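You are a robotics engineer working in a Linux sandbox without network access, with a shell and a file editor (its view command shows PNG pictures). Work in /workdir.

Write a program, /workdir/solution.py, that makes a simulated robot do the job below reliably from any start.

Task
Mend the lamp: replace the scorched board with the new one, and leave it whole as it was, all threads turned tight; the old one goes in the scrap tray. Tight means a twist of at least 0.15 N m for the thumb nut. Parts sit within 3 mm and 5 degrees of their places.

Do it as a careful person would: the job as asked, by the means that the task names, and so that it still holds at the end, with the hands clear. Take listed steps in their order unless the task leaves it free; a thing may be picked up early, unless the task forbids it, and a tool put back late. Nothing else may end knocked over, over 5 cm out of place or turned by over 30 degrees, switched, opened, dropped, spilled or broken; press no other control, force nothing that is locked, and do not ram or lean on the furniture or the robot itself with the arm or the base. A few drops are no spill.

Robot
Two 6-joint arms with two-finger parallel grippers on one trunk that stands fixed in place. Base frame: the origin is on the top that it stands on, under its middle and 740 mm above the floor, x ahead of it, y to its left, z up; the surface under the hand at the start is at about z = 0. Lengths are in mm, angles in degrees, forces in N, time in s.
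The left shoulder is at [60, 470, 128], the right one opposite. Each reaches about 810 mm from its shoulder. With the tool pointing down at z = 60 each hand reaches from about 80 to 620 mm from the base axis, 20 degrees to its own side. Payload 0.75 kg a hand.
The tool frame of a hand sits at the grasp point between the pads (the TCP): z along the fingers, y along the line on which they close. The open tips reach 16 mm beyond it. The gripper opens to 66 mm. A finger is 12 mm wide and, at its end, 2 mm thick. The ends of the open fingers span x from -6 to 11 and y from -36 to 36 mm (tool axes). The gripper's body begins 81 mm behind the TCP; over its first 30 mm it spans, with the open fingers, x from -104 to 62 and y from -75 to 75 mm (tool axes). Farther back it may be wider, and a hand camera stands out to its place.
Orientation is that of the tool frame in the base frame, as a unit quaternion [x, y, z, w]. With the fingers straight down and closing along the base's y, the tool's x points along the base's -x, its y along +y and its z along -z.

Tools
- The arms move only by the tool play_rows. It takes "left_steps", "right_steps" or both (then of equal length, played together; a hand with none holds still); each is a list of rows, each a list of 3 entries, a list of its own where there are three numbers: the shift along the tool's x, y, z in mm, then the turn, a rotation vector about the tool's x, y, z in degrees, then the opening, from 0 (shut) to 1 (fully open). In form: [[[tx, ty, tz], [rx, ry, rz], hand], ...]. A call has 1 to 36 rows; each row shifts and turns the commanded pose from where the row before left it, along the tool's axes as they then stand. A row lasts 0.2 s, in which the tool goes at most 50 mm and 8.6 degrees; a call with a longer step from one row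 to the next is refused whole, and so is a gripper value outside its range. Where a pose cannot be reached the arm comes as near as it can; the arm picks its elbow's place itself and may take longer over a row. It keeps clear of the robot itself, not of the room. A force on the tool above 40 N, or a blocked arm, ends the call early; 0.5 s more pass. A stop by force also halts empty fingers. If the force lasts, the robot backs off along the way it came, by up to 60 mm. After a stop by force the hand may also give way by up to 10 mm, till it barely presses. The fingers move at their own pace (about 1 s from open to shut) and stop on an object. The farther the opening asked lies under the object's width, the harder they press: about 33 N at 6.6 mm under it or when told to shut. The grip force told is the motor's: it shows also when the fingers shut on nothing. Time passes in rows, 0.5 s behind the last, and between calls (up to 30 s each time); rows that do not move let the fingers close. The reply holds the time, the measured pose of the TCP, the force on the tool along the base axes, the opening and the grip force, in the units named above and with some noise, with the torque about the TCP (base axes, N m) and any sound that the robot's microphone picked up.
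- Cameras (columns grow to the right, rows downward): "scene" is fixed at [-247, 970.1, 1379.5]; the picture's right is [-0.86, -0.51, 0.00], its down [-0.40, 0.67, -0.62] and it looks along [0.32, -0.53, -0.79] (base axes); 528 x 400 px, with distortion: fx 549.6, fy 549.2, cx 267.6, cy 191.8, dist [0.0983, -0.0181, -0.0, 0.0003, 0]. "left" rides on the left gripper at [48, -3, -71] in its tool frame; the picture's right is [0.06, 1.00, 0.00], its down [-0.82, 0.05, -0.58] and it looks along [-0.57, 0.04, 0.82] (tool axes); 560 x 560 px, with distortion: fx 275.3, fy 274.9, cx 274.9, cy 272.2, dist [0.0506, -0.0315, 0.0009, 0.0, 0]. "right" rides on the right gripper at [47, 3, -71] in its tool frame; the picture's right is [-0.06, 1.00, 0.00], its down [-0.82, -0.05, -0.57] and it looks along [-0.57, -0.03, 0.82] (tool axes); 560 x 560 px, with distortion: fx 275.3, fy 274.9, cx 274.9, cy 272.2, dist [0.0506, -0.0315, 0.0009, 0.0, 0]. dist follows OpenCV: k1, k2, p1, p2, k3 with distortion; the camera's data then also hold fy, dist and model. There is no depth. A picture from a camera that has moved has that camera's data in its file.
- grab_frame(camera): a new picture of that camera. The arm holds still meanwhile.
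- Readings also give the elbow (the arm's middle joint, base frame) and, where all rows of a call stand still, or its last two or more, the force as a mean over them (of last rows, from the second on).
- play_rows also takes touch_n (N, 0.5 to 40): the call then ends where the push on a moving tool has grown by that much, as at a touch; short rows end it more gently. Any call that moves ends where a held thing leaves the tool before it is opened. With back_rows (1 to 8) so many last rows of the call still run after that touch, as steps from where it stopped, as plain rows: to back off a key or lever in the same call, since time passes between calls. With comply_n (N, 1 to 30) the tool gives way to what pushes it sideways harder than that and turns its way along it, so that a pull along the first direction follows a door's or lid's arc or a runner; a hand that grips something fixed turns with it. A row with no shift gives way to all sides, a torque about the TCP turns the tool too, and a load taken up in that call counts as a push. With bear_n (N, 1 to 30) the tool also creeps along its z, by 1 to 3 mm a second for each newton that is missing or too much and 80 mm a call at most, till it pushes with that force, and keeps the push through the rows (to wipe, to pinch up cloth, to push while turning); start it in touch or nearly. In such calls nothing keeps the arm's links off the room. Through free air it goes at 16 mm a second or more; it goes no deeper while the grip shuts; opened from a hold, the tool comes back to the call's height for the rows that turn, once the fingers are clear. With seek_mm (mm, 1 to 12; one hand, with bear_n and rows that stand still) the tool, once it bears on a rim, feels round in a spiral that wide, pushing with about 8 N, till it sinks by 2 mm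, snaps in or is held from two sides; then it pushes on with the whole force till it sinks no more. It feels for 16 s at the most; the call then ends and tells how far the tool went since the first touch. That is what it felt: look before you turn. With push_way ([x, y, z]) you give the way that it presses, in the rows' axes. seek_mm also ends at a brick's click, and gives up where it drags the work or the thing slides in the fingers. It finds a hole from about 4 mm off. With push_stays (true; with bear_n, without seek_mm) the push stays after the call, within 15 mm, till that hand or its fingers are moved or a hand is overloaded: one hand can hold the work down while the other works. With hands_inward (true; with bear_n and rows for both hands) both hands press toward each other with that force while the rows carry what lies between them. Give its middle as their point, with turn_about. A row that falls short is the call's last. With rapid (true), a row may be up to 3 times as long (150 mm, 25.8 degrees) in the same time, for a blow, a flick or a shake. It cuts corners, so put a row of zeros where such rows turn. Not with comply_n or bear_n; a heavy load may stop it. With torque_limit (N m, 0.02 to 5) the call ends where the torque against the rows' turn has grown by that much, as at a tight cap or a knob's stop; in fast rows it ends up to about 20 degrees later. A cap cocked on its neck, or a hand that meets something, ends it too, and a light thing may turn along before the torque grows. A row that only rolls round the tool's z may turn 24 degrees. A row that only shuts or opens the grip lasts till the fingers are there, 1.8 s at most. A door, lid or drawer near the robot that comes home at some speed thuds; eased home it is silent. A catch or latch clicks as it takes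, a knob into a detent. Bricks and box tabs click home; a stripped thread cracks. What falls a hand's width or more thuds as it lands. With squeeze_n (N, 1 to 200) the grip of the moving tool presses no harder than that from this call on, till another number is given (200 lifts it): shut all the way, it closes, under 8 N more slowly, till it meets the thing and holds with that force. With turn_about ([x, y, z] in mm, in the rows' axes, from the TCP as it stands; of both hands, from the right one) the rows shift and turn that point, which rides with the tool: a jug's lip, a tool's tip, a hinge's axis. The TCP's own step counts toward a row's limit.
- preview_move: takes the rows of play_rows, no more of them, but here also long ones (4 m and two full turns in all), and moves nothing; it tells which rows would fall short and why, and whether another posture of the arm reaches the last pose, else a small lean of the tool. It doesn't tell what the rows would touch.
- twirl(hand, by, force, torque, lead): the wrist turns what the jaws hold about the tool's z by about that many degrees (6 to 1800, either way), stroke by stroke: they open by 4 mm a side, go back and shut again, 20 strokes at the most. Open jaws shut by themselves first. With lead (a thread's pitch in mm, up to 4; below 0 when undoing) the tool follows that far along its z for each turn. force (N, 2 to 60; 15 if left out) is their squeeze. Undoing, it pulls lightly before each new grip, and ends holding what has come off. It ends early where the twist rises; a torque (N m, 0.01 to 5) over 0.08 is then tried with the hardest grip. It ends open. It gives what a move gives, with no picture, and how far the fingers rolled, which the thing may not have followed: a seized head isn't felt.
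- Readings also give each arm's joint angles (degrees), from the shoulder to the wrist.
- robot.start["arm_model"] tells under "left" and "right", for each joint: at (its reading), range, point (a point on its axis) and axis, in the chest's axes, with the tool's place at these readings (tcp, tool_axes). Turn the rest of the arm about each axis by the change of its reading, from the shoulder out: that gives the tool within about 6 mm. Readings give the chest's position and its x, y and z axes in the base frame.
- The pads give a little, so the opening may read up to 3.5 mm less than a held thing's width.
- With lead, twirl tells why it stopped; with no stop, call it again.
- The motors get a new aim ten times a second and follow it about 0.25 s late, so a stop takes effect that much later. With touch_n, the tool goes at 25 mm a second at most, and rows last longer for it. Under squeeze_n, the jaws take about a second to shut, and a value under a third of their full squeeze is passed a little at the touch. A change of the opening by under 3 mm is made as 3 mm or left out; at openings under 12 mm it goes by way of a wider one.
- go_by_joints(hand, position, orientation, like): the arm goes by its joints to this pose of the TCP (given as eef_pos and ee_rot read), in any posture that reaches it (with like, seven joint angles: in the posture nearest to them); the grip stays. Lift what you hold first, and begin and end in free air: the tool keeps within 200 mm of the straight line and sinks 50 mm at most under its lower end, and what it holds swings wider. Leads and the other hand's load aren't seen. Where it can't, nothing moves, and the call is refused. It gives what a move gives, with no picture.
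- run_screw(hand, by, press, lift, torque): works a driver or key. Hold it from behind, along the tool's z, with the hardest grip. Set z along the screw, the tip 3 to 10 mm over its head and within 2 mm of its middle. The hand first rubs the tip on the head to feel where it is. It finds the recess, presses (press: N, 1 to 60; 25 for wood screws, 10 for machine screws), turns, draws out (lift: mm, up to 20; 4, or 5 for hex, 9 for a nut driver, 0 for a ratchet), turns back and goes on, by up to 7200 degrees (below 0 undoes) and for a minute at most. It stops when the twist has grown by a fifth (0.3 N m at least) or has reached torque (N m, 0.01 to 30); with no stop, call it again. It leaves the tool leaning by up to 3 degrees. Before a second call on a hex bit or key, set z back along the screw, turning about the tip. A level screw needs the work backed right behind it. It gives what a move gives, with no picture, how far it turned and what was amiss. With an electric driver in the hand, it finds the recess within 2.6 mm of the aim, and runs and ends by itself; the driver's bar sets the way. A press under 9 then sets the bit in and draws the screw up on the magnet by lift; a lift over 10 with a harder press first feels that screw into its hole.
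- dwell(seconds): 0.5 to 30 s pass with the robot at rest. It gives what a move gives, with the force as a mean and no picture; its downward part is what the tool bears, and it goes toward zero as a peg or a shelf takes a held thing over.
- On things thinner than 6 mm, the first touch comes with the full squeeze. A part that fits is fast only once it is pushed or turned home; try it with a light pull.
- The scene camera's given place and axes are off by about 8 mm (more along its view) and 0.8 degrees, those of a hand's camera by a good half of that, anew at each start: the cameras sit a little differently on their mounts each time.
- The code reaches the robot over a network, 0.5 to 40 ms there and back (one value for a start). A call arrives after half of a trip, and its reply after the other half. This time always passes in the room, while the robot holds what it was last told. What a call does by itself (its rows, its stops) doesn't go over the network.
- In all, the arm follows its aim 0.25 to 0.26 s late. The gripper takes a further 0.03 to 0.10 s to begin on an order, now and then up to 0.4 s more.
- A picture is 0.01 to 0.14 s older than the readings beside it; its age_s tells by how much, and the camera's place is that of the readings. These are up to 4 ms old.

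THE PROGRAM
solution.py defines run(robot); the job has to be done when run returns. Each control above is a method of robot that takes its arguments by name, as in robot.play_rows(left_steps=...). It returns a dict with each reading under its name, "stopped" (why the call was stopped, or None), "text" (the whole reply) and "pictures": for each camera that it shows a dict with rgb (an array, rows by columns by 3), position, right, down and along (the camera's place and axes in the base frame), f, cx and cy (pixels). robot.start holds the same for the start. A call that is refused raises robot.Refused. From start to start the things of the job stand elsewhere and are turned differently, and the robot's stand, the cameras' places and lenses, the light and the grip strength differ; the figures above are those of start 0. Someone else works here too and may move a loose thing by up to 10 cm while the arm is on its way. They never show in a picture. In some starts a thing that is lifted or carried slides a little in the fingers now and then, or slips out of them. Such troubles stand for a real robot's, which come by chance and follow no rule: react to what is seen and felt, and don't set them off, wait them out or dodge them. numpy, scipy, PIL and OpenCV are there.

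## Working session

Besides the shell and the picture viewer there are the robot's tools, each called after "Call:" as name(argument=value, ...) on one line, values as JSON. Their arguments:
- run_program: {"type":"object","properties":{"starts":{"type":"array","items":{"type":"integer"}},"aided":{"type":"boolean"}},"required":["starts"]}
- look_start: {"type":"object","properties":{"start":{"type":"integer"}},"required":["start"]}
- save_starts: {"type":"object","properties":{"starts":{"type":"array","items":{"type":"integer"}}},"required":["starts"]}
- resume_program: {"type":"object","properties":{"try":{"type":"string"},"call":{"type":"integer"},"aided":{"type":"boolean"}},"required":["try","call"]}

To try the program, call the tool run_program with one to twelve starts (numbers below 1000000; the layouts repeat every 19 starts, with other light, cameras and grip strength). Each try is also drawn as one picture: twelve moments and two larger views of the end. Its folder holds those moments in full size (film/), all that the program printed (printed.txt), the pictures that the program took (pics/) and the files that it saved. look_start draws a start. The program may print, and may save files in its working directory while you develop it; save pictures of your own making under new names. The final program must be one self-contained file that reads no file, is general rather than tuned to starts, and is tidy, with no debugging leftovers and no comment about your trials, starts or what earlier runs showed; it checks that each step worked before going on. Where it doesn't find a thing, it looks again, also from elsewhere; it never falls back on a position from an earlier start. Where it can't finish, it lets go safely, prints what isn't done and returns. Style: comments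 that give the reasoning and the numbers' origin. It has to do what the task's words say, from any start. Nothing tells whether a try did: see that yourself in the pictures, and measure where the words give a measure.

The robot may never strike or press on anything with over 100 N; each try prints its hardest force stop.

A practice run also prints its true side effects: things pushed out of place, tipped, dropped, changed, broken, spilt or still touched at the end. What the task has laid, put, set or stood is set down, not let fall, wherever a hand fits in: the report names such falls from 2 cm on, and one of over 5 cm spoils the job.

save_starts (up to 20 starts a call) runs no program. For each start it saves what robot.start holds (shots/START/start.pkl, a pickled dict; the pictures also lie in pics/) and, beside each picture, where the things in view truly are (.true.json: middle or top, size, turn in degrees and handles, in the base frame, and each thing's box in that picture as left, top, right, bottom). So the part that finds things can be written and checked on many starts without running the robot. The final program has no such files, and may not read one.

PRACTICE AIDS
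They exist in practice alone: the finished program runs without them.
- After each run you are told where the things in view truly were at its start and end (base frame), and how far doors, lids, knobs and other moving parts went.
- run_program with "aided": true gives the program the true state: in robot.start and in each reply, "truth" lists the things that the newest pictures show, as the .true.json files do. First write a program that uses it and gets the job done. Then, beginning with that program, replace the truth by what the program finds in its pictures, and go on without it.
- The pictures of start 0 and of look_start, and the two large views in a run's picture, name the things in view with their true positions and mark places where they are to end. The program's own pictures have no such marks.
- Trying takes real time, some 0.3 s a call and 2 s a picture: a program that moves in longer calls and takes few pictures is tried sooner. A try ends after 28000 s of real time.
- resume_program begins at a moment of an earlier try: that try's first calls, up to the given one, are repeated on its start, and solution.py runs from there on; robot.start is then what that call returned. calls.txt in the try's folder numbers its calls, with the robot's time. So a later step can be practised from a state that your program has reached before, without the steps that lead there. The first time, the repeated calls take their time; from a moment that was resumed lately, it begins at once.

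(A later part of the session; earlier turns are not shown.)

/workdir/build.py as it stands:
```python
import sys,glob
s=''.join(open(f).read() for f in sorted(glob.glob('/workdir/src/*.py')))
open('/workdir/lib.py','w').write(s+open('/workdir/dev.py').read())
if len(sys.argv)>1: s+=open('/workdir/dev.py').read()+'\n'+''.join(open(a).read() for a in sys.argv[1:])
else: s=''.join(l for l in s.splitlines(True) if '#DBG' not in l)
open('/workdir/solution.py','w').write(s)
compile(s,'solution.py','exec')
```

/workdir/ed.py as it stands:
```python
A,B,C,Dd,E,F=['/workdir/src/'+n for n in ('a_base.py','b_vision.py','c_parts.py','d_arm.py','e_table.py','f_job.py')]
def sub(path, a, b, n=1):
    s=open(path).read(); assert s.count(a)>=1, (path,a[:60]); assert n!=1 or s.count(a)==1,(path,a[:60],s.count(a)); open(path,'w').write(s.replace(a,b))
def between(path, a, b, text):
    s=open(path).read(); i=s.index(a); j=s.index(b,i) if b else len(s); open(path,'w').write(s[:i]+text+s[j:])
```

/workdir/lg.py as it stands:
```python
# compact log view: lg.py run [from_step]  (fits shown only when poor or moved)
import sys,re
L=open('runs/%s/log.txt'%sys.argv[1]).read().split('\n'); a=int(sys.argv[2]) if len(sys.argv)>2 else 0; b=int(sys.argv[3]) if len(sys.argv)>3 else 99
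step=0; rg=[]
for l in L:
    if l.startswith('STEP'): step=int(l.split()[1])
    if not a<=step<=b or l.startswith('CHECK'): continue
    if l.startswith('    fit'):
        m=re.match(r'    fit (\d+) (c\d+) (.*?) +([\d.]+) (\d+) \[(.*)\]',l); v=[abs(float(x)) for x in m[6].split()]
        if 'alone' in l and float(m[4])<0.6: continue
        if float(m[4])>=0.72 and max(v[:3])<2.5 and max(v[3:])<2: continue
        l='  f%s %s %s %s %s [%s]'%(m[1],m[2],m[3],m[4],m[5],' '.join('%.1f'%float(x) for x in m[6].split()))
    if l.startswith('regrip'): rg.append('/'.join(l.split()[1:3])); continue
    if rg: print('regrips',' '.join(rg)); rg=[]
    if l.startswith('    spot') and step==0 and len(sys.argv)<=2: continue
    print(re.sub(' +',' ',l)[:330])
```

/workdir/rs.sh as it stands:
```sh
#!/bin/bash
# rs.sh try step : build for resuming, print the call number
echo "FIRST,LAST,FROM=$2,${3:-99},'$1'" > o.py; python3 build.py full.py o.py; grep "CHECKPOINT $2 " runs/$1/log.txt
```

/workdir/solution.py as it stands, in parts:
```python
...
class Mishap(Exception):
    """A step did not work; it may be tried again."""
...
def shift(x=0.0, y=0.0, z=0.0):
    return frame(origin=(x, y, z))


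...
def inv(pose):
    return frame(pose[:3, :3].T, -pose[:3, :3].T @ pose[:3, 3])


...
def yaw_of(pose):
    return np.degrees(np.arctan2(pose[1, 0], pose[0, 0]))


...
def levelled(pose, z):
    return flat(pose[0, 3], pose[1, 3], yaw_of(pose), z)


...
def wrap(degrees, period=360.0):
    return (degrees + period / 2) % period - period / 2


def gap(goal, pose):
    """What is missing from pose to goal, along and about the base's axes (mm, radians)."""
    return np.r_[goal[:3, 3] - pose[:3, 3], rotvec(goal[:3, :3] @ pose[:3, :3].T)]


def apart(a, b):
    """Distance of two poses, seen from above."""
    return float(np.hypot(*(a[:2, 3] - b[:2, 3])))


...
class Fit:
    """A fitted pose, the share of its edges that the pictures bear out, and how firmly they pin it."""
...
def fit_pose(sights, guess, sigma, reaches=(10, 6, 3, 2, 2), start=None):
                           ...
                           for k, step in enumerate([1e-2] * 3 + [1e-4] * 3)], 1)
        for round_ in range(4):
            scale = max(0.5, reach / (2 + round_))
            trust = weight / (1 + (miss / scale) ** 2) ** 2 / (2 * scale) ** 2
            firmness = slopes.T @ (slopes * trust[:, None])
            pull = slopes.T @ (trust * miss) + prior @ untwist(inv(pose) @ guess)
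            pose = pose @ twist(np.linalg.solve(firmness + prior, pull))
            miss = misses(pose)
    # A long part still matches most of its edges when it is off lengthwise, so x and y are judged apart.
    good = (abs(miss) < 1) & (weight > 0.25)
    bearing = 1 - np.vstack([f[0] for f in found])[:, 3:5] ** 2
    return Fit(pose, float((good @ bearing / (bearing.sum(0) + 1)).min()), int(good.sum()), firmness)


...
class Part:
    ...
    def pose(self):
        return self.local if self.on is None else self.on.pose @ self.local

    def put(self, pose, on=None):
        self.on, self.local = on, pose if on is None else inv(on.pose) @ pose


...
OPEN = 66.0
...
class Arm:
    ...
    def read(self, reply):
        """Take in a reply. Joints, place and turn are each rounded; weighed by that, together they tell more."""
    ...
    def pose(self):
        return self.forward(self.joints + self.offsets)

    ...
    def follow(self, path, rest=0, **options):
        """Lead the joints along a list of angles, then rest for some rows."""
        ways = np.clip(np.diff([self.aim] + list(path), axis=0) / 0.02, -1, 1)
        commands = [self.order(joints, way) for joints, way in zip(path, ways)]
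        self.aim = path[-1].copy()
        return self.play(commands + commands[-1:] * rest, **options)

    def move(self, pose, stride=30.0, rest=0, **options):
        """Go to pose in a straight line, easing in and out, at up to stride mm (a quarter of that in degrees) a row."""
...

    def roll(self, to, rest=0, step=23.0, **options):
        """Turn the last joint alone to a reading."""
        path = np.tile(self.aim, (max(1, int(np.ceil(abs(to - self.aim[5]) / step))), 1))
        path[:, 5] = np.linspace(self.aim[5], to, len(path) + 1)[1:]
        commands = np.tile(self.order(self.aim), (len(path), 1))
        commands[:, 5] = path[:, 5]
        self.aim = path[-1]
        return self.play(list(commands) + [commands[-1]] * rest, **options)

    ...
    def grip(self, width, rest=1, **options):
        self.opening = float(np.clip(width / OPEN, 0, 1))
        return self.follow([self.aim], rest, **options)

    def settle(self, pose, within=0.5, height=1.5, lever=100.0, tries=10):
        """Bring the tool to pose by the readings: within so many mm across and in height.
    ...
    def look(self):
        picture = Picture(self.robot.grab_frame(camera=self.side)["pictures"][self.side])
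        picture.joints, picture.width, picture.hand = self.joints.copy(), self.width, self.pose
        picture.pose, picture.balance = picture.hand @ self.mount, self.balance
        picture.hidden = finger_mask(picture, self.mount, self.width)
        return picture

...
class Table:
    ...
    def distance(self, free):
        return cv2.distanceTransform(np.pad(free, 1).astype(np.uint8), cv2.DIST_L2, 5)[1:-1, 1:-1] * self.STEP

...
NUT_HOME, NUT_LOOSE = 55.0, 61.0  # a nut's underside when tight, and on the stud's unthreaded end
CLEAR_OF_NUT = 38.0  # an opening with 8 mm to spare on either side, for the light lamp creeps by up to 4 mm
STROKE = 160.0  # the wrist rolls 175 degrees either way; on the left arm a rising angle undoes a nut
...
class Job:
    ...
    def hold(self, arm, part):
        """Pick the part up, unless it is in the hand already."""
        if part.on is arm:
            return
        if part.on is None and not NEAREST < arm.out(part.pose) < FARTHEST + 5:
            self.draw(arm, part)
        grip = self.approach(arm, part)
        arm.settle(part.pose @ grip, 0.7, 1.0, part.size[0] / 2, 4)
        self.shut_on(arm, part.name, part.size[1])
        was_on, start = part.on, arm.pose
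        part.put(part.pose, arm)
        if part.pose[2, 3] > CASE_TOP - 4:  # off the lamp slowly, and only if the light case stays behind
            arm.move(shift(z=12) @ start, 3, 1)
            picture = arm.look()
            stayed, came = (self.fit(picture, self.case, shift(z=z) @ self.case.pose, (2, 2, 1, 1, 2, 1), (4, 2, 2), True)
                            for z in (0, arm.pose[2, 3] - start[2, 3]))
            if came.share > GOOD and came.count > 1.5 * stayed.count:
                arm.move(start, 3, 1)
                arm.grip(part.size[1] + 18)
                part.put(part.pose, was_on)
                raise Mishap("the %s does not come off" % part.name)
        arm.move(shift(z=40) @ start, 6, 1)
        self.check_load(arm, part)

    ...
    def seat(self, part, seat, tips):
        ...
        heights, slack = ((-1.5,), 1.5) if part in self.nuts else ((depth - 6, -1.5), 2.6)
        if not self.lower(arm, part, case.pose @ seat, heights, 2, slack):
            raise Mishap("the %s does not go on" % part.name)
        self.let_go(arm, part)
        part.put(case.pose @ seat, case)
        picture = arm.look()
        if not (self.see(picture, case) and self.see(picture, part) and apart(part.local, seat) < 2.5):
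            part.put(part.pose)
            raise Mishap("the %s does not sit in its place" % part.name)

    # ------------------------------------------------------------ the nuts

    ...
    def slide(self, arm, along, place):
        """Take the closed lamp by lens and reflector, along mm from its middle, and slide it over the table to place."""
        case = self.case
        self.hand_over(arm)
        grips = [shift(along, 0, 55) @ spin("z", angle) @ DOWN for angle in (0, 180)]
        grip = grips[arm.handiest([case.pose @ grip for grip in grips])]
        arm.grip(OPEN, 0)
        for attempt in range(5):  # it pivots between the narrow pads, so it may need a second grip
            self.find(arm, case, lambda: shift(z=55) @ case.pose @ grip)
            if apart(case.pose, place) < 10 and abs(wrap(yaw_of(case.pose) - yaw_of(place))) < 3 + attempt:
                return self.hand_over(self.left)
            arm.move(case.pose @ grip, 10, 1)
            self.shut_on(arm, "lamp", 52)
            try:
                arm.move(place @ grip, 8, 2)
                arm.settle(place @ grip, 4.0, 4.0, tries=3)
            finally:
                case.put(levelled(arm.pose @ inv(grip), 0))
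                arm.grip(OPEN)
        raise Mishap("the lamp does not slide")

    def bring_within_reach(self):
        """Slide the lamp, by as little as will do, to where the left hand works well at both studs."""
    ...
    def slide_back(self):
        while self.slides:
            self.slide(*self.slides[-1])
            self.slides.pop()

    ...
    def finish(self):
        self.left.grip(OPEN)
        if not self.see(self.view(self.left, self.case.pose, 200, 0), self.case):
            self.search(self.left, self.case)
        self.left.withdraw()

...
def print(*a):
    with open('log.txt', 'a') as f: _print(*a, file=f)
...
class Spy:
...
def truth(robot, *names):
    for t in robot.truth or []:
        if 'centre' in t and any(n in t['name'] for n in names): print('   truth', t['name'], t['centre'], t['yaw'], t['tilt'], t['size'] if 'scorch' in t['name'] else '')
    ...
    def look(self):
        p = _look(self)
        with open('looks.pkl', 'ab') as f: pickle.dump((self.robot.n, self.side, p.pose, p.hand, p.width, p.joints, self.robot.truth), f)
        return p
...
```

View /workdir/v/a.png

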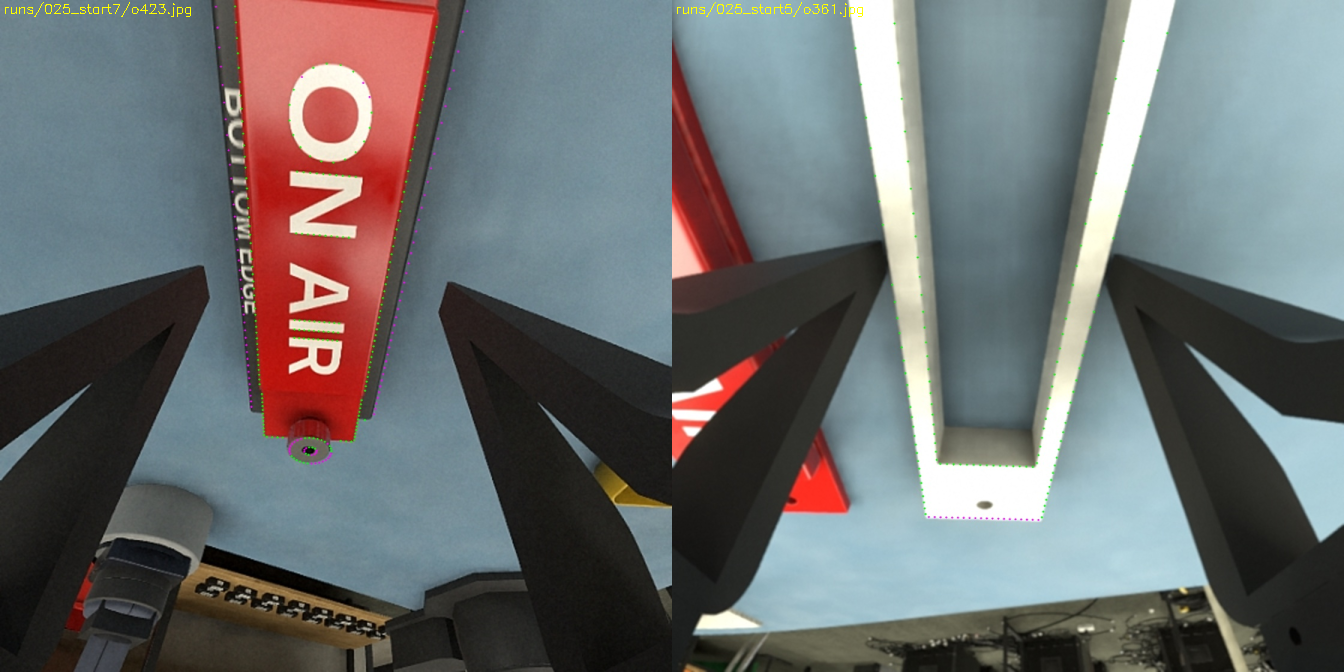

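```bash
cd /workdir; python3 - <<'EOF'
from ed import *
sub(B,'''    # A long part still matches most of its edges when it is off lengthwise, so x and y are judged apart.
    good = (abs(miss) < 1) & (weight > 0.25)
    bearing = 1 - np.vstack([f[0] for f in found])[:, 3:5] ** 2
    return Fit(pose, float((good @ bearing / (bearing.sum(0) + 1)).min()), int(good.sum()), firmness)
''','''    # Play between parts and glare on white ones put an edge up to 0.9 mm off: 1 to 2 pixels, by its distance.
    # A long part still matches most of its edges when it is off lengthwise, so x and y are judged apart.
    good = (abs(miss) < np.clip(0.9 * np.linalg.norm(slopes[:, :3], axis=1), 1, 2)) & (weight > 0.25)
    bearing = 1 - np.vstack([f[0] for f in found])[:, 3:5] ** 2
    return Fit(pose, float((good @ bearing / (bearing.sum(0) + 1)).min()), int((good & (abs(miss) < 1)).sum()), firmness)
''')
sub(F,'''            raise Mishap("the %s does not sit in its place" % part.name)
''','''            raise Mishap("the %s does not sit in its place" % part.name)
        part.local = seat
''')
sub(F,'''                arm.move(place @ grip, 8, 2)
                arm.settle(place @ grip, 4.0, 4.0, tries=3)
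            finally:
                case.put(levelled(arm.pose @ inv(grip), 0))
                arm.grip(OPEN)
''','''                # Dragged, it would bend the soft wrist back by 20 mm; so the hand takes its weight.
                arm.move(shift(z=12) @ arm.aimed, 4, 1)
                print("lifted", arm.pose[:3, 3], arm.reply[arm.side + "_ft_force"]); arm.look(); truth(arm.robot, "case")  #DBG
                arm.move(shift(z=12) @ place @ grip, 8, 2)
                print("carried", gap(place @ grip, arm.pose) * D, arm.reply[arm.side + "_ft_force"]); arm.look(); truth(arm.robot, "case")  #DBG
                arm.move(place @ grip, 4, 1)
            finally:
                case.put(levelled(arm.pose @ inv(grip), 0))
                arm.grip(OPEN)
''')
EOF
./rs.sh 025_start7 1 2; cat >> solution.py <<'EOF'
def _t(self, nut):
    self.bring_within_reach(); self.slide_back(); self.finish()
Job.take_off = _t
EOF
```

```text
CHECKPOINT 1 call 31 t 48.5
```

Call:
resume_program(try="025_start7", call=31, aided=true)

```text
start 7: the program ran to its end; ended at 570 s after 455 calls; force stops 0; side effects: none; picture: runs/026_start7/film.png
truly, at the start (base frame, mm): lamp case middle [430.0, -37.0, 33.0], turned -125.0 degrees; new board middle [252.0, 128.0, 6.0], turned 103.0 degrees; lamp reflector middle [430.0, -37.0, 41.0], turned -125.0 degrees; lamp lens middle [430.0, -37.0, 57.0], turned -125.0 degrees; thumb nut middle [489.0, 48.0, 63.0], turned -125.0 degrees; thumb nut middle [371.0, -121.0, 63.0], turned -125.0 degrees; scrap tray top [407.0, -322.0, 4.0], turned -58.0 degrees; scrap tray middle [407.0, -322.0, 14.0], turned -58.0 degrees; leaflet middle [670.0, -21.0, 133.0], turned -94.0 degrees
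truly, at the end (base frame, mm): lamp case middle [385.0, -23.0, 33.0], turned -116.0 degrees; new board middle [252.0, 128.0, 6.0], turned 103.0 degrees; lamp reflector middle [385.0, -23.0, 41.0], turned -116.0 degrees; lamp lens middle [385.0, -23.0, 57.0], turned -116.0 degrees; thumb nut middle [430.0, 70.0, 63.0], turned -116.0 degrees; thumb nut middle [339.0, -115.0, 63.0], turned -116.0 degrees; scrap tray top [407.0, -322.0, 4.0], turned -58.0 degrees; scrap tray middle [407.0, -322.0, 14.0], turned -58.0 degrees
```

```bash
cd /workdir; python3 lg.py 026_start7 1 1 | grep -v "spot\|alone" | cut -c1-150 | head -60
```

```text
STEP 1 take off the first nut call 31 t 0
slide right 45 [ 429.42 -32.98 0. -0. -0. -124.76] [ 359.42 47.02 0. -0. -0. -144.76]
cal right 5 [-0. -0.12 -0.16 1.03 -1.17 -1.76 -0. -0.02 -0.01 -0.13 -0.03 -0.07 -7.02 10.35 1.67] 3.4
 f39 c64 lamp case 0.99 395 [-1.4 4.5 -0.5 0.2 -0.1 -0.2]
lifted [405.88 -73.23 55.38] [0.3, -1.3, -17.7]
 truth lamp case [428.0, -40.0, 34.0] -125.0 1 
carried [-14.17 14.43 1.15 1.98 -0.53 4.38] [-7.2, -19.7, -12.6]
 truth lamp case [372.0, 26.0, 33.0] -150.0 1 
lifted [334.46 3.59 55.54] [-2.0, -3.5, -17.3]
 truth lamp case [370.0, 24.0, 35.0] -150.0 1 
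carried [-10.87 12.99 1.68 1.86 -0.64 4.39] [-9.2, -21.5, -10.6]
 truth lamp case [369.0, 28.0, 33.0] -149.0 1 
lifted [333.19 3.96 57.7 ] [-5.2, -7.6, -17.2]
 truth lamp case [368.0, 24.0, 35.0] -149.0 1 
carried [-9.62 11.79 0.24 1.92 -0.7 3.81] [-7.7, -19.2, -9.6]
 truth lamp case [368.0, 30.0, 33.0] -149.0 1 
lifted [331.38 5.72 55.72] [-2.1, -4.4, -17.8]
 truth lamp case [366.0, 26.0, 35.0] -149.0 1 
carried [-7.89 10.09 0.73 1.9 -0.78 3.64] [-12.6, -24.7, -11.6]
 truth lamp case [366.0, 31.0, 34.0] -149.0 1 
lifted [330.11 8.57 54.25] [-0.2, 2.3, -16.8]
 truth lamp case [365.0, 30.0, 34.0] -148.0 1 
carried [-7.1 11.3 0.65 1.85 -0.66 3.07] [-11.6, -24.4, -11.5]
 truth lamp case [364.0, 31.0, 34.0] -148.0 1 
Could not take off the first nut: the lamp does not slide.
STEP 1 take off the first nut call 129 t 171
lifted [328.74 6.66 56.94] [-2.4, -4.0, -17.5]
 truth lamp case [363.0, 28.0, 35.0] -147.0 1 
carried [ 20.47 -13.76 -0.25 0.79 -1.37 -5.59] [7.0, 16.9, -11.9]
 truth lamp case [402.0, -20.0, 33.0] -119.0 1 
lifted [381.96 -58.83 58.13] [-3.3, -4.9, -16.9]
 truth lamp case [400.0, -23.0, 35.0] -119.0 1 
carried [16.82 -8.15 -1.1 1.12 -1.43 -4.87] [-14.9, -14.1, -11.3]
 truth lamp case [405.0, -27.0, 33.0] -120.0 1 
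lifted [385.01 -65.8 53.44] [0.4, 1.2, -16.4]
 truth lamp case [404.0, -29.0, 33.0] -120.0 0 
carried [16.54 -5.04 1.41 1.38 -1.31 -4.18] [-16.8, -15.3, -10.0]
 truth lamp case [407.0, -29.0, 33.0] -120.0 0 
lifted [385.64 -66.87 53.53] [2.0, 2.1, -17.6]
 truth lamp case [405.0, -32.0, 33.0] -120.0 0 
carried [14.18 -3.74 0.29 1.25 -1.42 -3.91] [-15.8, -15.4, -12.0]
 truth lamp case [409.0, -31.0, 34.0] -121.0 1 
lifted [386.5 -69.78 60. ] [-5.6, -7.3, -17.7]
 truth lamp case [407.0, -33.0, 36.0] -121.0 2 
carried [11.98 -3.98 -1.41 1.43 -1.43 -3. ] [-16.1, -16.1, -11.6]
 truth lamp case [413.0, -29.0, 33.0] -122.0 0 
Could not take off the first nut: the lamp does not slide.
STEP 1 take off the first nut call 200 t 250
slide right 45 [ 416.05 -28.37 0. -0. -0. -122.03] [ 356.05 51.63 0. -0. -0. -142.03]
lifted [391.06 -68.05 58.24] [-3.8, -4.7, -17.6]
 truth lamp case [412.0, -32.0, 35.0] -122.0 1 
carried [-12.31 11.21 0.39 1.93 -0.68 4.12] [-10.0, -23.9, -11.8]
 truth lamp case [368.0, 35.0, 33.0] -147.0 1 
lifted [332.45 10.18 57.01] [-2.3, -3.9, -16.8]
 truth lamp case [367.0, 32.0, 36.0] -147.0 2 
carried [-10.51 12.33 1.58 2. -0.71 4.34] [-10.6, -25.3, -11.1]
 truth lamp case [366.0, 34.0, 33.0] -147.0 1 
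lifted [330.51 10.17 57.58] [-4.8, -8.7, -17.5]
 truth lamp case [365.0, 33.0, 36.0] -146.0 2 
carried [-9.08 10.49 1.84 1.91 -0.76 3.92] [-11.8, -23.9, -10.5]
```

```bash
cd /workdir; python3 - <<'EOF'
from ed import *
between(F,'''                # Dragged, it would bend''','''            finally:
                case.put(levelled(arm.pose''','''                arm.drag(place @ grip)
''')
sub(F,'''apart(case.pose, place) < 10 and abs(wrap(yaw_of(case.pose) - yaw_of(place))) < 3 + attempt:''','''apart(case.pose, place) < 8 + 2 * attempt and abs(wrap(yaw_of(case.pose) - yaw_of(place))) < 4 + attempt:''')
sub(Dd,'''    def roll(self, to''','''    def drag(self, pose):
        """Go to pose against a heavy thing's friction. That bends the joints back by up to 20 mm, so they are led on."""
        self.move(pose, 8, 2)
        goal = self.aim
        for _ in range(2):
            print("drag", gap(pose, self.pose) * D, self.reply[self.side + "_ft_force"])  #DBG
            self.follow(np.linspace(self.aim, self.aim + goal - self.joints, 6)[1:], 2)
        print("drag", gap(pose, self.pose) * D, self.reply[self.side + "_ft_force"])  #DBG
        self.aim = self.joints.copy()
        self.follow([self.aim], 1)

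    def roll(self, to''')
s=open(F).read().replace('the light case stays','the case stays').replace('for the light lamp creeps','for the lamp creeps'); open(F,'w').write(s)
EOF
./rs.sh 025_start7 1 2; cat >> solution.py <<'EOF'
def _t(self, nut):
    self.bring_within_reach(); self.slide_back(); self.finish()
Job.take_off = _t
EOF
```

```text
CHECKPOINT 1 call 31 t 48.5
```

Call:
resume_program(try="025_start7", call=31, aided=true)

```text
start 7: the program ran to its end; ended at 185 s after 79 calls; force stops 0; side effects: none; picture: runs/027_start7/film.png
truly, at the start (base frame, mm): lamp case middle [430.0, -37.0, 33.0], turned -125.0 degrees; new board middle [252.0, 128.0, 6.0], turned 103.0 degrees; lamp reflector middle [430.0, -37.0, 41.0], turned -125.0 degrees; lamp lens middle [430.0, -37.0, 57.0], turned -125.0 degrees; thumb nut middle [489.0, 48.0, 63.0], turned -125.0 degrees; thumb nut middle [371.0, -121.0, 63.0], turned -125.0 degrees; scrap tray top [407.0, -322.0, 4.0], turned -58.0 degrees; scrap tray middle [407.0, -322.0, 14.0], turned -58.0 degrees; leaflet middle [670.0, -21.0, 133.0], turned -94.0 degrees
truly, at the end (base frame, mm): lamp case middle [429.0, -43.0, 33.0], turned -124.0 degrees; new board middle [252.0, 128.0, 6.0], turned 103.0 degrees; lamp reflector middle [429.0, -43.0, 41.0], turned -124.0 degrees; lamp lens middle [429.0, -43.0, 57.0], turned -124.0 degrees; thumb nut middle [487.0, 43.0, 63.0], turned -124.0 degrees; thumb nut middle [371.0, -128.0, 63.0], turned -124.0 degrees; scrap tray top [407.0, -322.0, 4.0], turned -58.0 degrees; scrap tray middle [407.0, -322.0, 14.0], turned -58.0 degrees
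```

```bash
cd /workdir; python3 lg.py 027_start7 1 1 | grep -v "spot\|alone" | cut -c1-150 | head -40
```

```text
STEP 1 take off the first nut call 31 t 0
slide right 45 [ 429.42 -32.98 0. -0. -0. -124.76] [ 359.42 47.02 0. -0. -0. -144.76]
cal right 5 [ 0. -0.09 -0.2 1.02 -1.19 -1.87 -0.01 -0.02 -0.01 -0.14 -0.05 -0.08 -6.94 10.94 1.74] 3.2
 f39 c64 lamp case 0.99 396 [-1.5 4.5 -0.2 0.2 -0.1 0.0]
drag [-33.55 23.66 0.79 1.41 0.21 5.02] [-6.5, -28.2, 0.3]
drag [ 2.64 -1.08 1.3 0.28 0.64 0.11] [4.2, -6.2, -10.7]
drag [ 3.31 -2.08 1.06 0.28 0.29 0.28] [-2.3, -15.9, 0.2]
cal left 5 [-0. -0.24 0.19 -1.11 0.85 -1.28 0.02 -0. 0.01 -0.05 0.12 -0.03 0.3 1.13 -0.04] 9.2
 f53 c93 lamp case 0.99 401 [-3.6 3.1 -0.9 0.2 -0.0 -0.1]
drag [ 36.54 -29.52 0.84 -0.83 -0.94 -6.35] [-0.7, 15.6, -3.7]
drag [-4.02 5.97 1.07 -0.02 -0.4 -0.37] [7.2, 21.0, -3.1]
drag [-4.09 5.98 0.95 0.53 -0.5 -0.14] [-14.6, -8.6, -0.2]
 f57 c109 lamp case 0.99 281 [1.9 -3.5 2.0 -0.1 0.0 -0.1]
The lamp is mended.
END call 110 t 184.6
```

```bash
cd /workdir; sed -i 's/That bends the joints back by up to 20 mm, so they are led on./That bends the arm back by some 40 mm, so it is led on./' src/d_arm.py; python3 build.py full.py
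```

```text
(no output)
```

Call:
run_program(starts=[1,2,3,6,8,12,13,14,15,16,17,18], aided=true)

```text
start 1: the program ran to its end; ended at 946 s after 702 calls; force stops 0; side effects: none; picture: runs/028_start1/film.png
truly, at the start (base frame, mm): lamp case middle [364.0, 79.0, 33.0], turned -80.0 degrees; new board middle [89.0, 235.0, 6.0], turned 179.0 degrees; lamp reflector middle [364.0, 79.0, 41.0], turned -80.0 degrees; lamp lens middle [364.0, 79.0, 57.0], turned -80.0 degrees; thumb nut middle [346.0, 181.0, 63.0], turned -80.0 degrees; thumb nut middle [381.0, -22.0, 63.0], turned -80.0 degrees; scrap tray top [335.0, -208.0, 4.0], turned -144.0 degrees; scrap tray middle [335.0, -208.0, 14.0], turned -144.0 degrees; leaflet middle [576.0, -14.0, 133.0], turned -89.0 degrees
truly, at the end (base frame, mm): lamp case middle [361.0, 76.0, 33.0], turned -81.0 degrees; lamp reflector middle [362.0, 76.0, 41.0], turned -81.0 degrees; lamp lens middle [362.0, 76.0, 57.0], turned -81.0 degrees; thumb nut middle [346.0, 178.0, 63.0], turned -73.0 degrees; thumb nut middle [376.0, -25.0, 63.0], turned -56.0 degrees; scorched board middle [334.0, -205.0, 10.0], turned -144.0 degrees; scrap tray top [333.0, -204.0, 4.0], turned -144.0 degrees; scrap tray middle [333.0, -204.0, 14.0], turned -144.0 degrees

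start 2: the program ran to its end; ended at 1055 s after 805 calls; force stops 0; side effects: none; picture: runs/028_start2/film.png
truly, at the start (base frame, mm): lamp case middle [428.0, 71.0, 33.0], turned -92.0 degrees; new board middle [265.0, 222.0, 6.0], turned -128.0 degrees; lamp reflector middle [428.0, 71.0, 41.0], turned -92.0 degrees; lamp lens middle [428.0, 71.0, 57.0], turned -92.0 degrees; thumb nut middle [432.0, 174.0, 63.0], turned -92.0 degrees; thumb nut middle [424.0, -32.0, 63.0], turned -92.0 degrees; scrap tray top [213.0, -181.0, 4.0], turned 77.0 degrees; scrap tray middle [213.0, -181.0, 14.0], turned 77.0 degrees; leaflet middle [651.0, -200.0, 133.0], turned -88.0 degrees
truly, at the end (base frame, mm): lamp case middle [428.0, 71.0, 33.0], turned -93.0 degrees; lamp reflector middle [429.0, 71.0, 41.0], turned -93.0 degrees; lamp lens middle [429.0, 71.0, 57.0], turned -93.0 degrees; thumb nut middle [433.0, 174.0, 63.0], turned -67.0 degrees; thumb nut middle [424.0, -32.0, 63.0], turned -73.0 degrees; scorched board middle [213.0, -182.0, 10.0], turned -103.0 degrees; scrap tray top [213.0, -181.0, 4.0], turned 77.0 degrees; scrap tray middle [213.0, -181.0, 14.0], turned 77.0 degrees

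start 3: the program ran to its end; ended at 896 s after 671 calls; force stops 0; side effects: none; picture: runs/028_start3/film.png
truly, at the start (base frame, mm): lamp case middle [247.0, 159.0, 33.0], turned -164.0 degrees; new board middle [346.0, 307.0, 6.0], turned -42.0 degrees; lamp reflector middle [247.0, 159.0, 41.0], turned -164.0 degrees; lamp lens middle [247.0, 159.0, 57.0], turned -164.0 degrees; thumb nut middle [345.0, 188.0, 63.0], turned -164.0 degrees; thumb nut middle [148.0, 131.0, 63.0], turned -164.0 degrees; scrap tray top [289.0, -184.0, 4.0], turned -81.0 degrees; scrap tray middle [289.0, -184.0, 14.0], turned -81.0 degrees; leaflet middle [598.0, 179.0, 133.0], turned -100.0 degrees
truly, at the end (base frame, mm): lamp case middle [244.0, 166.0, 33.0], turned -163.0 degrees; lamp reflector middle [244.0, 166.0, 41.0], turned -163.0 degrees; lamp lens middle [243.0, 166.0, 57.0], turned -163.0 degrees; thumb nut middle [342.0, 196.0, 63.0], turned -131.0 degrees; thumb nut middle [145.0, 137.0, 63.0], turned -149.0 degrees; scorched board middle [289.0, -185.0, 10.0], turned -81.0 degrees; scrap tray top [289.0, -184.0, 4.0], turned -81.0 degrees; scrap tray middle [289.0, -184.0, 14.0], turned -81.0 degrees

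start 6: the program ran to its end; ended at 973 s after 731 calls; force stops 0; side effects: none; picture: runs/028_start6/film.png
truly, at the start (base frame, mm): lamp case middle [416.0, 74.0, 33.0], turned -95.0 degrees; new board middle [174.0, 229.0, 6.0], turned 160.0 degrees; lamp reflector middle [416.0, 74.0, 41.0], turned -95.0 degrees; lamp lens middle [416.0, 74.0, 57.0], turned -95.0 degrees; thumb nut middle [424.0, 176.0, 63.0], turned -95.0 degrees; thumb nut middle [408.0, -29.0, 63.0], turned -95.0 degrees; scrap tray top [218.0, -213.0, 4.0], turned 63.0 degrees; scrap tray middle [218.0, -213.0, 14.0], turned 63.0 degrees; leaflet middle [669.0, -6.0, 133.0], turned -86.0 degrees
truly, at the end (base frame, mm): lamp case middle [415.0, 73.0, 33.0], turned -95.0 degrees; lamp reflector middle [415.0, 73.0, 41.0], turned -94.0 degrees; lamp lens middle [415.0, 73.0, 57.0], turned -95.0 degrees; thumb nut middle [424.0, 175.0, 63.0], turned -75.0 degrees; thumb nut middle [407.0, -30.0, 63.0], turned -101.0 degrees; scorched board middle [215.0, -211.0, 10.0], turned -117.0 degrees; scrap tray top [215.0, -211.0, 4.0], turned 63.0 degrees; scrap tray middle [215.0, -211.0, 14.0], turned 63.0 degrees

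start 8: the program ran to its end; ended at 1074 s after 840 calls; force stops 0; side effects: none; picture: runs/028_start8/film.png
truly, at the start (base frame, mm): lamp case middle [211.0, 46.0, 33.0], turned -110.0 degrees; new board middle [235.0, 281.0, 6.0], turned -27.0 degrees; lamp reflector middle [211.0, 46.0, 41.0], turned -110.0 degrees; lamp lens middle [211.0, 46.0, 57.0], turned -110.0 degrees; thumb nut middle [245.0, 143.0, 63.0], turned -110.0 degrees; thumb nut middle [176.0, -51.0, 63.0], turned -110.0 degrees; scrap tray top [327.0, -257.0, 4.0], turned -59.0 degrees; scrap tray middle [327.0, -257.0, 14.0], turned -59.0 degrees; leaflet middle [592.0, 41.0, 133.0], turned -101.0 degrees
truly, at the end (base frame, mm): lamp case middle [201.0, 54.0, 33.0], turned -114.0 degrees; lamp reflector middle [200.0, 54.0, 41.0], turned -114.0 degrees; lamp lens middle [200.0, 55.0, 57.0], turned -114.0 degrees; thumb nut middle [242.0, 148.0, 63.0], turned -71.0 degrees; thumb nut middle [159.0, -40.0, 63.0], turned -133.0 degrees; scorched board middle [328.0, -257.0, 10.0], turned -59.0 degrees; scrap tray top [327.0, -257.0, 4.0], turned -59.0 degrees; scrap tray middle [327.0, -257.0, 14.0], turned -59.0 degrees

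start 12: the program ran to its end; ended at 505 s after 379 calls; force stops 5, the hardest at 47 N; side effects: wj leds old was dropped, not set down; picture: runs/028_start12/film.png
truly, at the start (base frame, mm): lamp case middle [339.0, 129.0, 33.0], turned -112.0 degrees; new board middle [223.0, 398.0, 6.0], turned 123.0 degrees; lamp reflector middle [339.0, 129.0, 41.0], turned -112.0 degrees; lamp lens middle [339.0, 129.0, 57.0], turned -112.0 degrees; thumb nut middle [378.0, 224.0, 63.0], turned -112.0 degrees; thumb nut middle [300.0, 33.0, 63.0], turned -112.0 degrees; scrap tray top [245.0, -191.0, 4.0], turned -82.0 degrees; scrap tray middle [245.0, -191.0, 14.0], turned -82.0 degrees; leaflet middle [571.0, 111.0, 133.0], turned -84.0 degrees
truly, at the end (base frame, mm): lamp case middle [340.0, 127.0, 33.0], turned -111.0 degrees; new board middle [223.0, 398.0, 6.0], turned 123.0 degrees; lamp reflector middle [230.0, 161.0, 9.0], turned -113.0 degrees; lamp lens middle [373.0, 508.0, 8.0], turned 7.0 degrees; thumb nut middle [376.0, 359.0, 8.0], turned -68.0 degrees; thumb nut middle [374.0, 427.0, 8.0], turned -16.0 degrees; scorched board middle [246.0, 94.0, 6.0], turned -113.0 degrees; scrap tray top [245.0, -191.0, 4.0], turned -82.0 degrees; scrap tray middle [245.0, -191.0, 14.0], turned -82.0 degrees

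start 13: the program ran to its end; ended at 960 s after 711 calls; force stops 0; side effects: none; picture: runs/028_start13/film.png
truly, at the start (base frame, mm): lamp case middle [311.0, 41.0, 33.0], turned -68.0 degrees; new board middle [298.0, 317.0, 6.0], turned -124.0 degrees; lamp reflector middle [311.0, 41.0, 41.0], turned -68.0 degrees; lamp lens middle [311.0, 41.0, 57.0], turned -68.0 degrees; thumb nut middle [272.0, 137.0, 63.0], turned -68.0 degrees; thumb nut middle [349.0, -54.0, 63.0], turned -68.0 degrees; scrap tray top [235.0, -251.0, 4.0], turned -128.0 degrees; scrap tray middle [235.0, -251.0, 14.0], turned -128.0 degrees; leaflet middle [620.0, -18.0, 133.0], turned -73.0 degrees
truly, at the end (base frame, mm): lamp case middle [311.0, 36.0, 33.0], turned -68.0 degrees; lamp reflector middle [311.0, 36.0, 41.0], turned -68.0 degrees; lamp lens middle [310.0, 36.0, 57.0], turned -68.0 degrees; thumb nut middle [273.0, 131.0, 63.0], turned -54.0 degrees; thumb nut middle [349.0, -60.0, 63.0], turned -56.0 degrees; scorched board middle [236.0, -249.0, 10.0], turned -128.0 degrees; scrap tray top [235.0, -251.0, 4.0], turned -128.0 degrees; scrap tray middle [235.0, -251.0, 14.0], turned -128.0 degrees

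start 14: the program ran to its end; ended at 412 s after 303 calls; force stops 0; side effects: none; picture: runs/028_start14/film.png
truly, at the start (base frame, mm): lamp case middle [188.0, 87.0, 33.0], turned -93.0 degrees; new board middle [302.0, 322.0, 6.0], turned 145.0 degrees; lamp reflector middle [188.0, 87.0, 41.0], turned -93.0 degrees; lamp lens middle [188.0, 87.0, 57.0], turned -93.0 degrees; thumb nut middle [193.0, 189.0, 63.0], turned -93.0 degrees; thumb nut middle [183.0, -16.0, 63.0], turned -93.0 degrees; scrap tray top [211.0, -201.0, 4.0], turned -70.0 degrees; scrap tray middle [211.0, -201.0, 14.0], turned -70.0 degrees; leaflet middle [504.0, 151.0, 133.0], turned -90.0 degrees
truly, at the end (base frame, mm): lamp case middle [188.0, 87.0, 33.0], turned -93.0 degrees; new board middle [302.0, 322.0, 6.0], turned 145.0 degrees; lamp reflector middle [309.0, 112.0, 9.0], turned -92.0 degrees; lamp lens middle [387.0, 553.0, 8.0], turned -18.0 degrees; thumb nut middle [339.0, 402.0, 8.0], turned 20.0 degrees; thumb nut middle [339.0, 472.0, 8.0], turned 43.0 degrees; scorched board middle [88.0, 170.0, 6.0], turned -93.0 degrees; scrap tray top [211.0, -201.0, 4.0], turned -70.0 degrees; scrap tray middle [211.0, -201.0, 14.0], turned -70.0 degrees; leaflet middle [504.0, 151.0, 133.0], turned -90.0 degrees

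start 15: the program ran to its end; ended at 660 s after 466 calls; force stops 0; side effects: none; picture: runs/028_start15/film.png
truly, at the start (base frame, mm): lamp case middle [310.0, 136.0, 33.0], turned -119.0 degrees; new board middle [294.0, 376.0, 6.0], turned 120.0 degrees; lamp reflector middle [310.0, 136.0, 41.0], turned -119.0 degrees; lamp lens middle [310.0, 136.0, 57.0], turned -119.0 degrees; thumb nut middle [359.0, 226.0, 63.0], turned -119.0 degrees; thumb nut middle [260.0, 45.0, 63.0], turned -119.0 degrees; scrap tray top [250.0, -208.0, 4.0], turned -110.0 degrees; scrap tray middle [250.0, -208.0, 14.0], turned -110.0 degrees; leaflet middle [583.0, 94.0, 133.0], turned -77.0 degrees
truly, at the end (base frame, mm): lamp case middle [309.0, 136.0, 33.0], turned -118.0 degrees; new board middle [294.0, 376.0, 6.0], turned 120.0 degrees; lamp reflector middle [179.0, 265.0, 9.0], turned -103.0 degrees; lamp lens middle [465.0, 451.0, 8.0], turned -88.0 degrees; thumb nut middle [385.0, 370.0, 8.0], turned -72.0 degrees; thumb nut middle [375.0, 439.0, 8.0], turned -7.0 degrees; scorched board middle [163.0, -35.0, 6.0], turned -88.0 degrees; scrap tray top [250.0, -208.0, 4.0], turned -110.0 degrees; scrap tray middle [250.0, -208.0, 14.0], turned -110.0 degrees

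start 16: the program ran to its end; ended at 913 s after 706 calls; force stops 0; side effects: none; picture: runs/028_start16/film.png
truly, at the start (base frame, mm): lamp case middle [245.0, 94.0, 33.0], turned -86.0 degrees; new board middle [273.0, 347.0, 6.0], turned 63.0 degrees; lamp reflector middle [245.0, 94.0, 41.0], turned -86.0 degrees; lamp lens middle [245.0, 94.0, 57.0], turned -86.0 degrees; thumb nut middle [238.0, 197.0, 63.0], turned -86.0 degrees; thumb nut middle [252.0, -9.0, 63.0], turned -86.0 degrees; scrap tray top [252.0, -185.0, 4.0], turned -27.0 degrees; scrap tray middle [252.0, -185.0, 14.0], turned -27.0 degrees; leaflet middle [599.0, 27.0, 133.0], turned -95.0 degrees
truly, at the end (base frame, mm): lamp case middle [240.0, 96.0, 33.0], turned -87.0 degrees; lamp reflector middle [239.0, 96.0, 41.0], turned -87.0 degrees; lamp lens middle [239.0, 95.0, 57.0], turned -87.0 degrees; thumb nut middle [235.0, 198.0, 63.0], turned -62.0 degrees; thumb nut middle [245.0, -7.0, 63.0], turned -45.0 degrees; scorched board middle [255.0, -178.0, 10.0], turned 152.0 degrees; scrap tray top [255.0, -179.0, 4.0], turned -28.0 degrees; scrap tray middle [255.0, -179.0, 14.0], turned -28.0 degrees

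start 17: the program ran to its end; ended at 493 s after 348 calls; force stops 0; side effects: none; picture: runs/028_start17/film.png
truly, at the start (base frame, mm): lamp case middle [301.0, 63.0, 33.0], turned -84.0 degrees; new board middle [215.0, 341.0, 6.0], turned 103.0 degrees; lamp reflector middle [301.0, 63.0, 41.0], turned -84.0 degrees; lamp lens middle [301.0, 63.0, 57.0], turned -84.0 degrees; thumb nut middle [290.0, 166.0, 63.0], turned -84.0 degrees; thumb nut middle [311.0, -39.0, 63.0], turned -84.0 degrees; scrap tray top [282.0, -221.0, 4.0], turned -111.0 degrees; leaflet middle [551.0, 177.0, 133.0], turned -88.0 degrees; scrap tray middle [282.0, -221.0, 14.0], turned -111.0 degrees
truly, at the end (base frame, mm): lamp case middle [278.0, 105.0, 33.0], turned -84.0 degrees; new board middle [215.0, 341.0, 6.0], turned 103.0 degrees; lamp reflector middle [278.0, 105.0, 41.0], turned -84.0 degrees; lamp lens middle [278.0, 105.0, 58.0], turned -84.0 degrees; thumb nut middle [357.0, 355.0, 8.0], turned -23.0 degrees; thumb nut middle [346.0, -7.0, 10.0], turned 154.0 degrees; scrap tray top [282.0, -221.0, 4.0], turned -111.0 degrees; scrap tray middle [282.0, -221.0, 14.0], turned -111.0 degrees; leaflet middle [551.0, 177.0, 133.0], turned -88.0 degrees

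start 18: the program ran to its end; ended at 866 s after 643 calls; force stops 0; side effects: none; picture: runs/028_start18/film.png
truly, at the start (base frame, mm): lamp case middle [276.0, 182.0, 33.0], turned -93.0 degrees; new board middle [400.0, 254.0, 6.0], turned -71.0 degrees; lamp reflector middle [276.0, 182.0, 41.0], turned -93.0 degrees; lamp lens middle [276.0, 182.0, 57.0], turned -93.0 degrees; thumb nut middle [281.0, 285.0, 63.0], turned -93.0 degrees; thumb nut middle [272.0, 79.0, 63.0], turned -93.0 degrees; scrap tray top [288.0, -112.0, 4.0], turned -108.0 degrees; scrap tray middle [288.0, -112.0, 14.0], turned -108.0 degrees
truly, at the end (base frame, mm): lamp case middle [267.0, 180.0, 33.0], turned -95.0 degrees; lamp reflector middle [267.0, 180.0, 41.0], turned -95.0 degrees; lamp lens middle [268.0, 180.0, 57.0], turned -95.0 degrees; thumb nut middle [276.0, 282.0, 63.0], turned -71.0 degrees; thumb nut middle [258.0, 77.0, 63.0], turned -106.0 degrees; scorched board middle [288.0, -112.0, 10.0], turned -108.0 degrees; scrap tray top [288.0, -112.0, 4.0], turned -108.0 degrees; scrap tray middle [288.0, -112.0, 14.0], turned -108.0 degrees
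```

```bash
cd /workdir; for s in 1 2 3 6 8 12 13 14 15 16 17 18; do echo "== $s"; grep -h "^Could\|\[call.*left the\|\[call.*force\|^twists\|^Not done\|Trace" runs/028_start$s/log.txt | cut -c1-210 | uniq -c; done
```

```text
== 1
      1 twists [0.19, 0.17, 0.28] 19.4
      1 twists [0.15, 0.09, 0.07, 0.02, 0.01, 0.15, 0.29] 19.2
== 2
      3 Could not turn the first nut tight: the first nut is not between the fingers.
      1 twists [0.1, 0.24, 0.34] 19.0
      2 Could not turn the second nut tight: the second nut is not between the fingers.
      1 twists [0.24, 0.3] 19.7
== 3
      1 twists [0.12, 0.12, 0.0, 0.02, 0.01, 0.12, 0.32] 19.2
      1 twists [0.21, 0.21, 0.28] 19.2
== 6
      1 twists [0.39] 19.5
      1 twists [0.22, 0.15, 0.12, 0.04, 0.1, 0.01, 0.07, 0.16, 0.31] 19.0
== 8
      2 Could not fit the new board: the new board does not go on.
      1 twists [0.28] 20.5
      1 twists [0.22, 0.21, 0.17, 0.08, 0.1, 0.03, -0.04, 0.09, 0.25, 0.28] 19.0
      1 Could not turn the second nut tight: the second nut binds before it is home.
      1 twists [0.08, 0.06, 0.0, 0.05, 0.2, 0.32] 19.4
      1 Could not turn the second nut tight: the second nut binds before it is home.
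      1 twists [0.07, 0.02, -0.03, 0.03, 0.19, 0.33] 19.4
      1 Could not turn the second nut tight: the second nut binds before it is home.
      1 twists [0.4] 19.4
      1 Could not turn the second nut tight: the second nut binds before it is home.
      1 twists [0.37] 19.4
      1 Could not turn the second nut tight: the second nut binds before it is home.
      1 twists [0.08, 0.22, 0.32] 19.4
      1 Could not turn the second nut tight: the second nut binds before it is home.
      1 Not done: turn the second nut tight; slide the lamp back to its place; look the lamp over.
== 12
      1   [call 288 play_rows t=390] {} stopped in row 8 (left hand): the held thing left the tool; the commanded pose is now the measured one
      1 Could not lay the scorched board in the scrap tray: stopped in row 8 (left hand): the held thing left the tool; the commanded pose is now the measured one.
      1   [call 310 play_rows t=419] {} stops so far: 1, the hardest at 42 N / stopped in row 8 (left hand): the force on the tool passed its limit at 42 N (the readings are from after the stop); the commanded pose is 
      1 Could not lay the scorched board in the scrap tray: stopped in row 8 (left hand): the force on the tool passed its limit at 42 N (the readings are from after the stop); the commanded pose is now the measured on
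      1   [call 322 play_rows t=433] {} stops so far: 2, the hardest at 42 N / stopped in row 7 (left hand): the force on the tool passed its limit at 42 N (the readings are from after the stop); the commanded pose is 
      1 Could not lay the scorched board in the scrap tray: stopped in row 7 (left hand): the force on the tool passed its limit at 42 N (the readings are from after the stop); the commanded pose is now the measured on
      1   [call 338 play_rows t=453] {} stops so far: 3, the hardest at 42 N / stopped in row 7 (left hand): the force on the tool passed its limit at 40 N (the readings are from after the stop); the commanded pose is 
      1 Could not lay the scorched board in the scrap tray: stopped in row 7 (left hand): the force on the tool passed its limit at 40 N (the readings are from after the stop); the commanded pose is now the measured on
      1   [call 355 play_rows t=473] {} stops so far: 4, the hardest at 42 N / stopped in row 7 (left hand): the force on the tool passed its limit at 40 N (the readings are from after the stop); the commanded pose is 
      1 Could not lay the scorched board in the scrap tray: stopped in row 7 (left hand): the force on the tool passed its limit at 40 N (the readings are from after the stop); the commanded pose is now the measured on
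      1   [call 372 play_rows t=494] {} stops so far: 5, the hardest at 47 N / stopped in row 7 (left hand): the force on the tool passed its limit at 47 N (the readings are from after the stop); the commanded pose is 
      1 Could not lay the scorched board in the scrap tray: stopped in row 7 (left hand): the force on the tool passed its limit at 47 N (the readings are from after the stop); the commanded pose is now the measured on
      1 Not done: lay the scorched board in the scrap tray; fit the new board; put back the reflector; put back the lens; turn the first nut tight; turn the second nut tight; slide the lamp back to its place; look the 
== 13
      1   [call 427 play_rows t=584] {} stopped in row 6 (left hand): the held thing left the tool; the commanded pose is now the measured one
      1 Could not put back the reflector: stopped in row 6 (left hand): the held thing left the tool; the commanded pose is now the measured one.
      1 twists [0.28] 20.3
      1 twists [0.17, 0.19, 0.08, -0.01, -0.02, 0.14, 0.24, 0.34] 19.2
== 14
      6 Could not lay the scorched board in the scrap tray: no bare place for the scorched board.
      1 Not done: lay the scorched board in the scrap tray; fit the new board; put back the reflector; put back the lens; turn the first nut tight; turn the second nut tight; slide the lamp back to its place; look the 
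== 15
      6 Could not lay the scorched board in the scrap tray: the views of the scrap tray do not agree.
      1 Not done: lay the scorched board in the scrap tray; fit the new board; put back the reflector; put back the lens; turn the first nut tight; turn the second nut tight; slide the lamp back to its place; look the 
== 16
      1 twists [0.21, 0.23, 0.16, 0.13, 0.09, 0.02, 0.04, 0.22, 0.22, 0.29] 19.2
      1 twists [0.08, 0.06, 0.07, 0.06, 0.04, 0.02, 0.01, 0.04, 0.08, 0.09, 0.09, 0.11] 19.2
      1 twists [0.24, 0.25, 0.27] 19.2
== 17
      1 Could not take off the second nut: the second nut is not between the fingers.
      5 Could not take off the second nut: the second nut is not where it should be.
      1 Not done: take off the second nut; take off the lens; take off the reflector; lay the scorched board in the scrap tray; fit the new board; put back the reflector; put back the lens; turn the first nut tight; tu
== 18
      1 Could not turn the first nut tight: the first nut is not to be seen in the fingers.
      1 twists [0.35] 20.1
      1 twists [0.24, 0.34] 19.1
```

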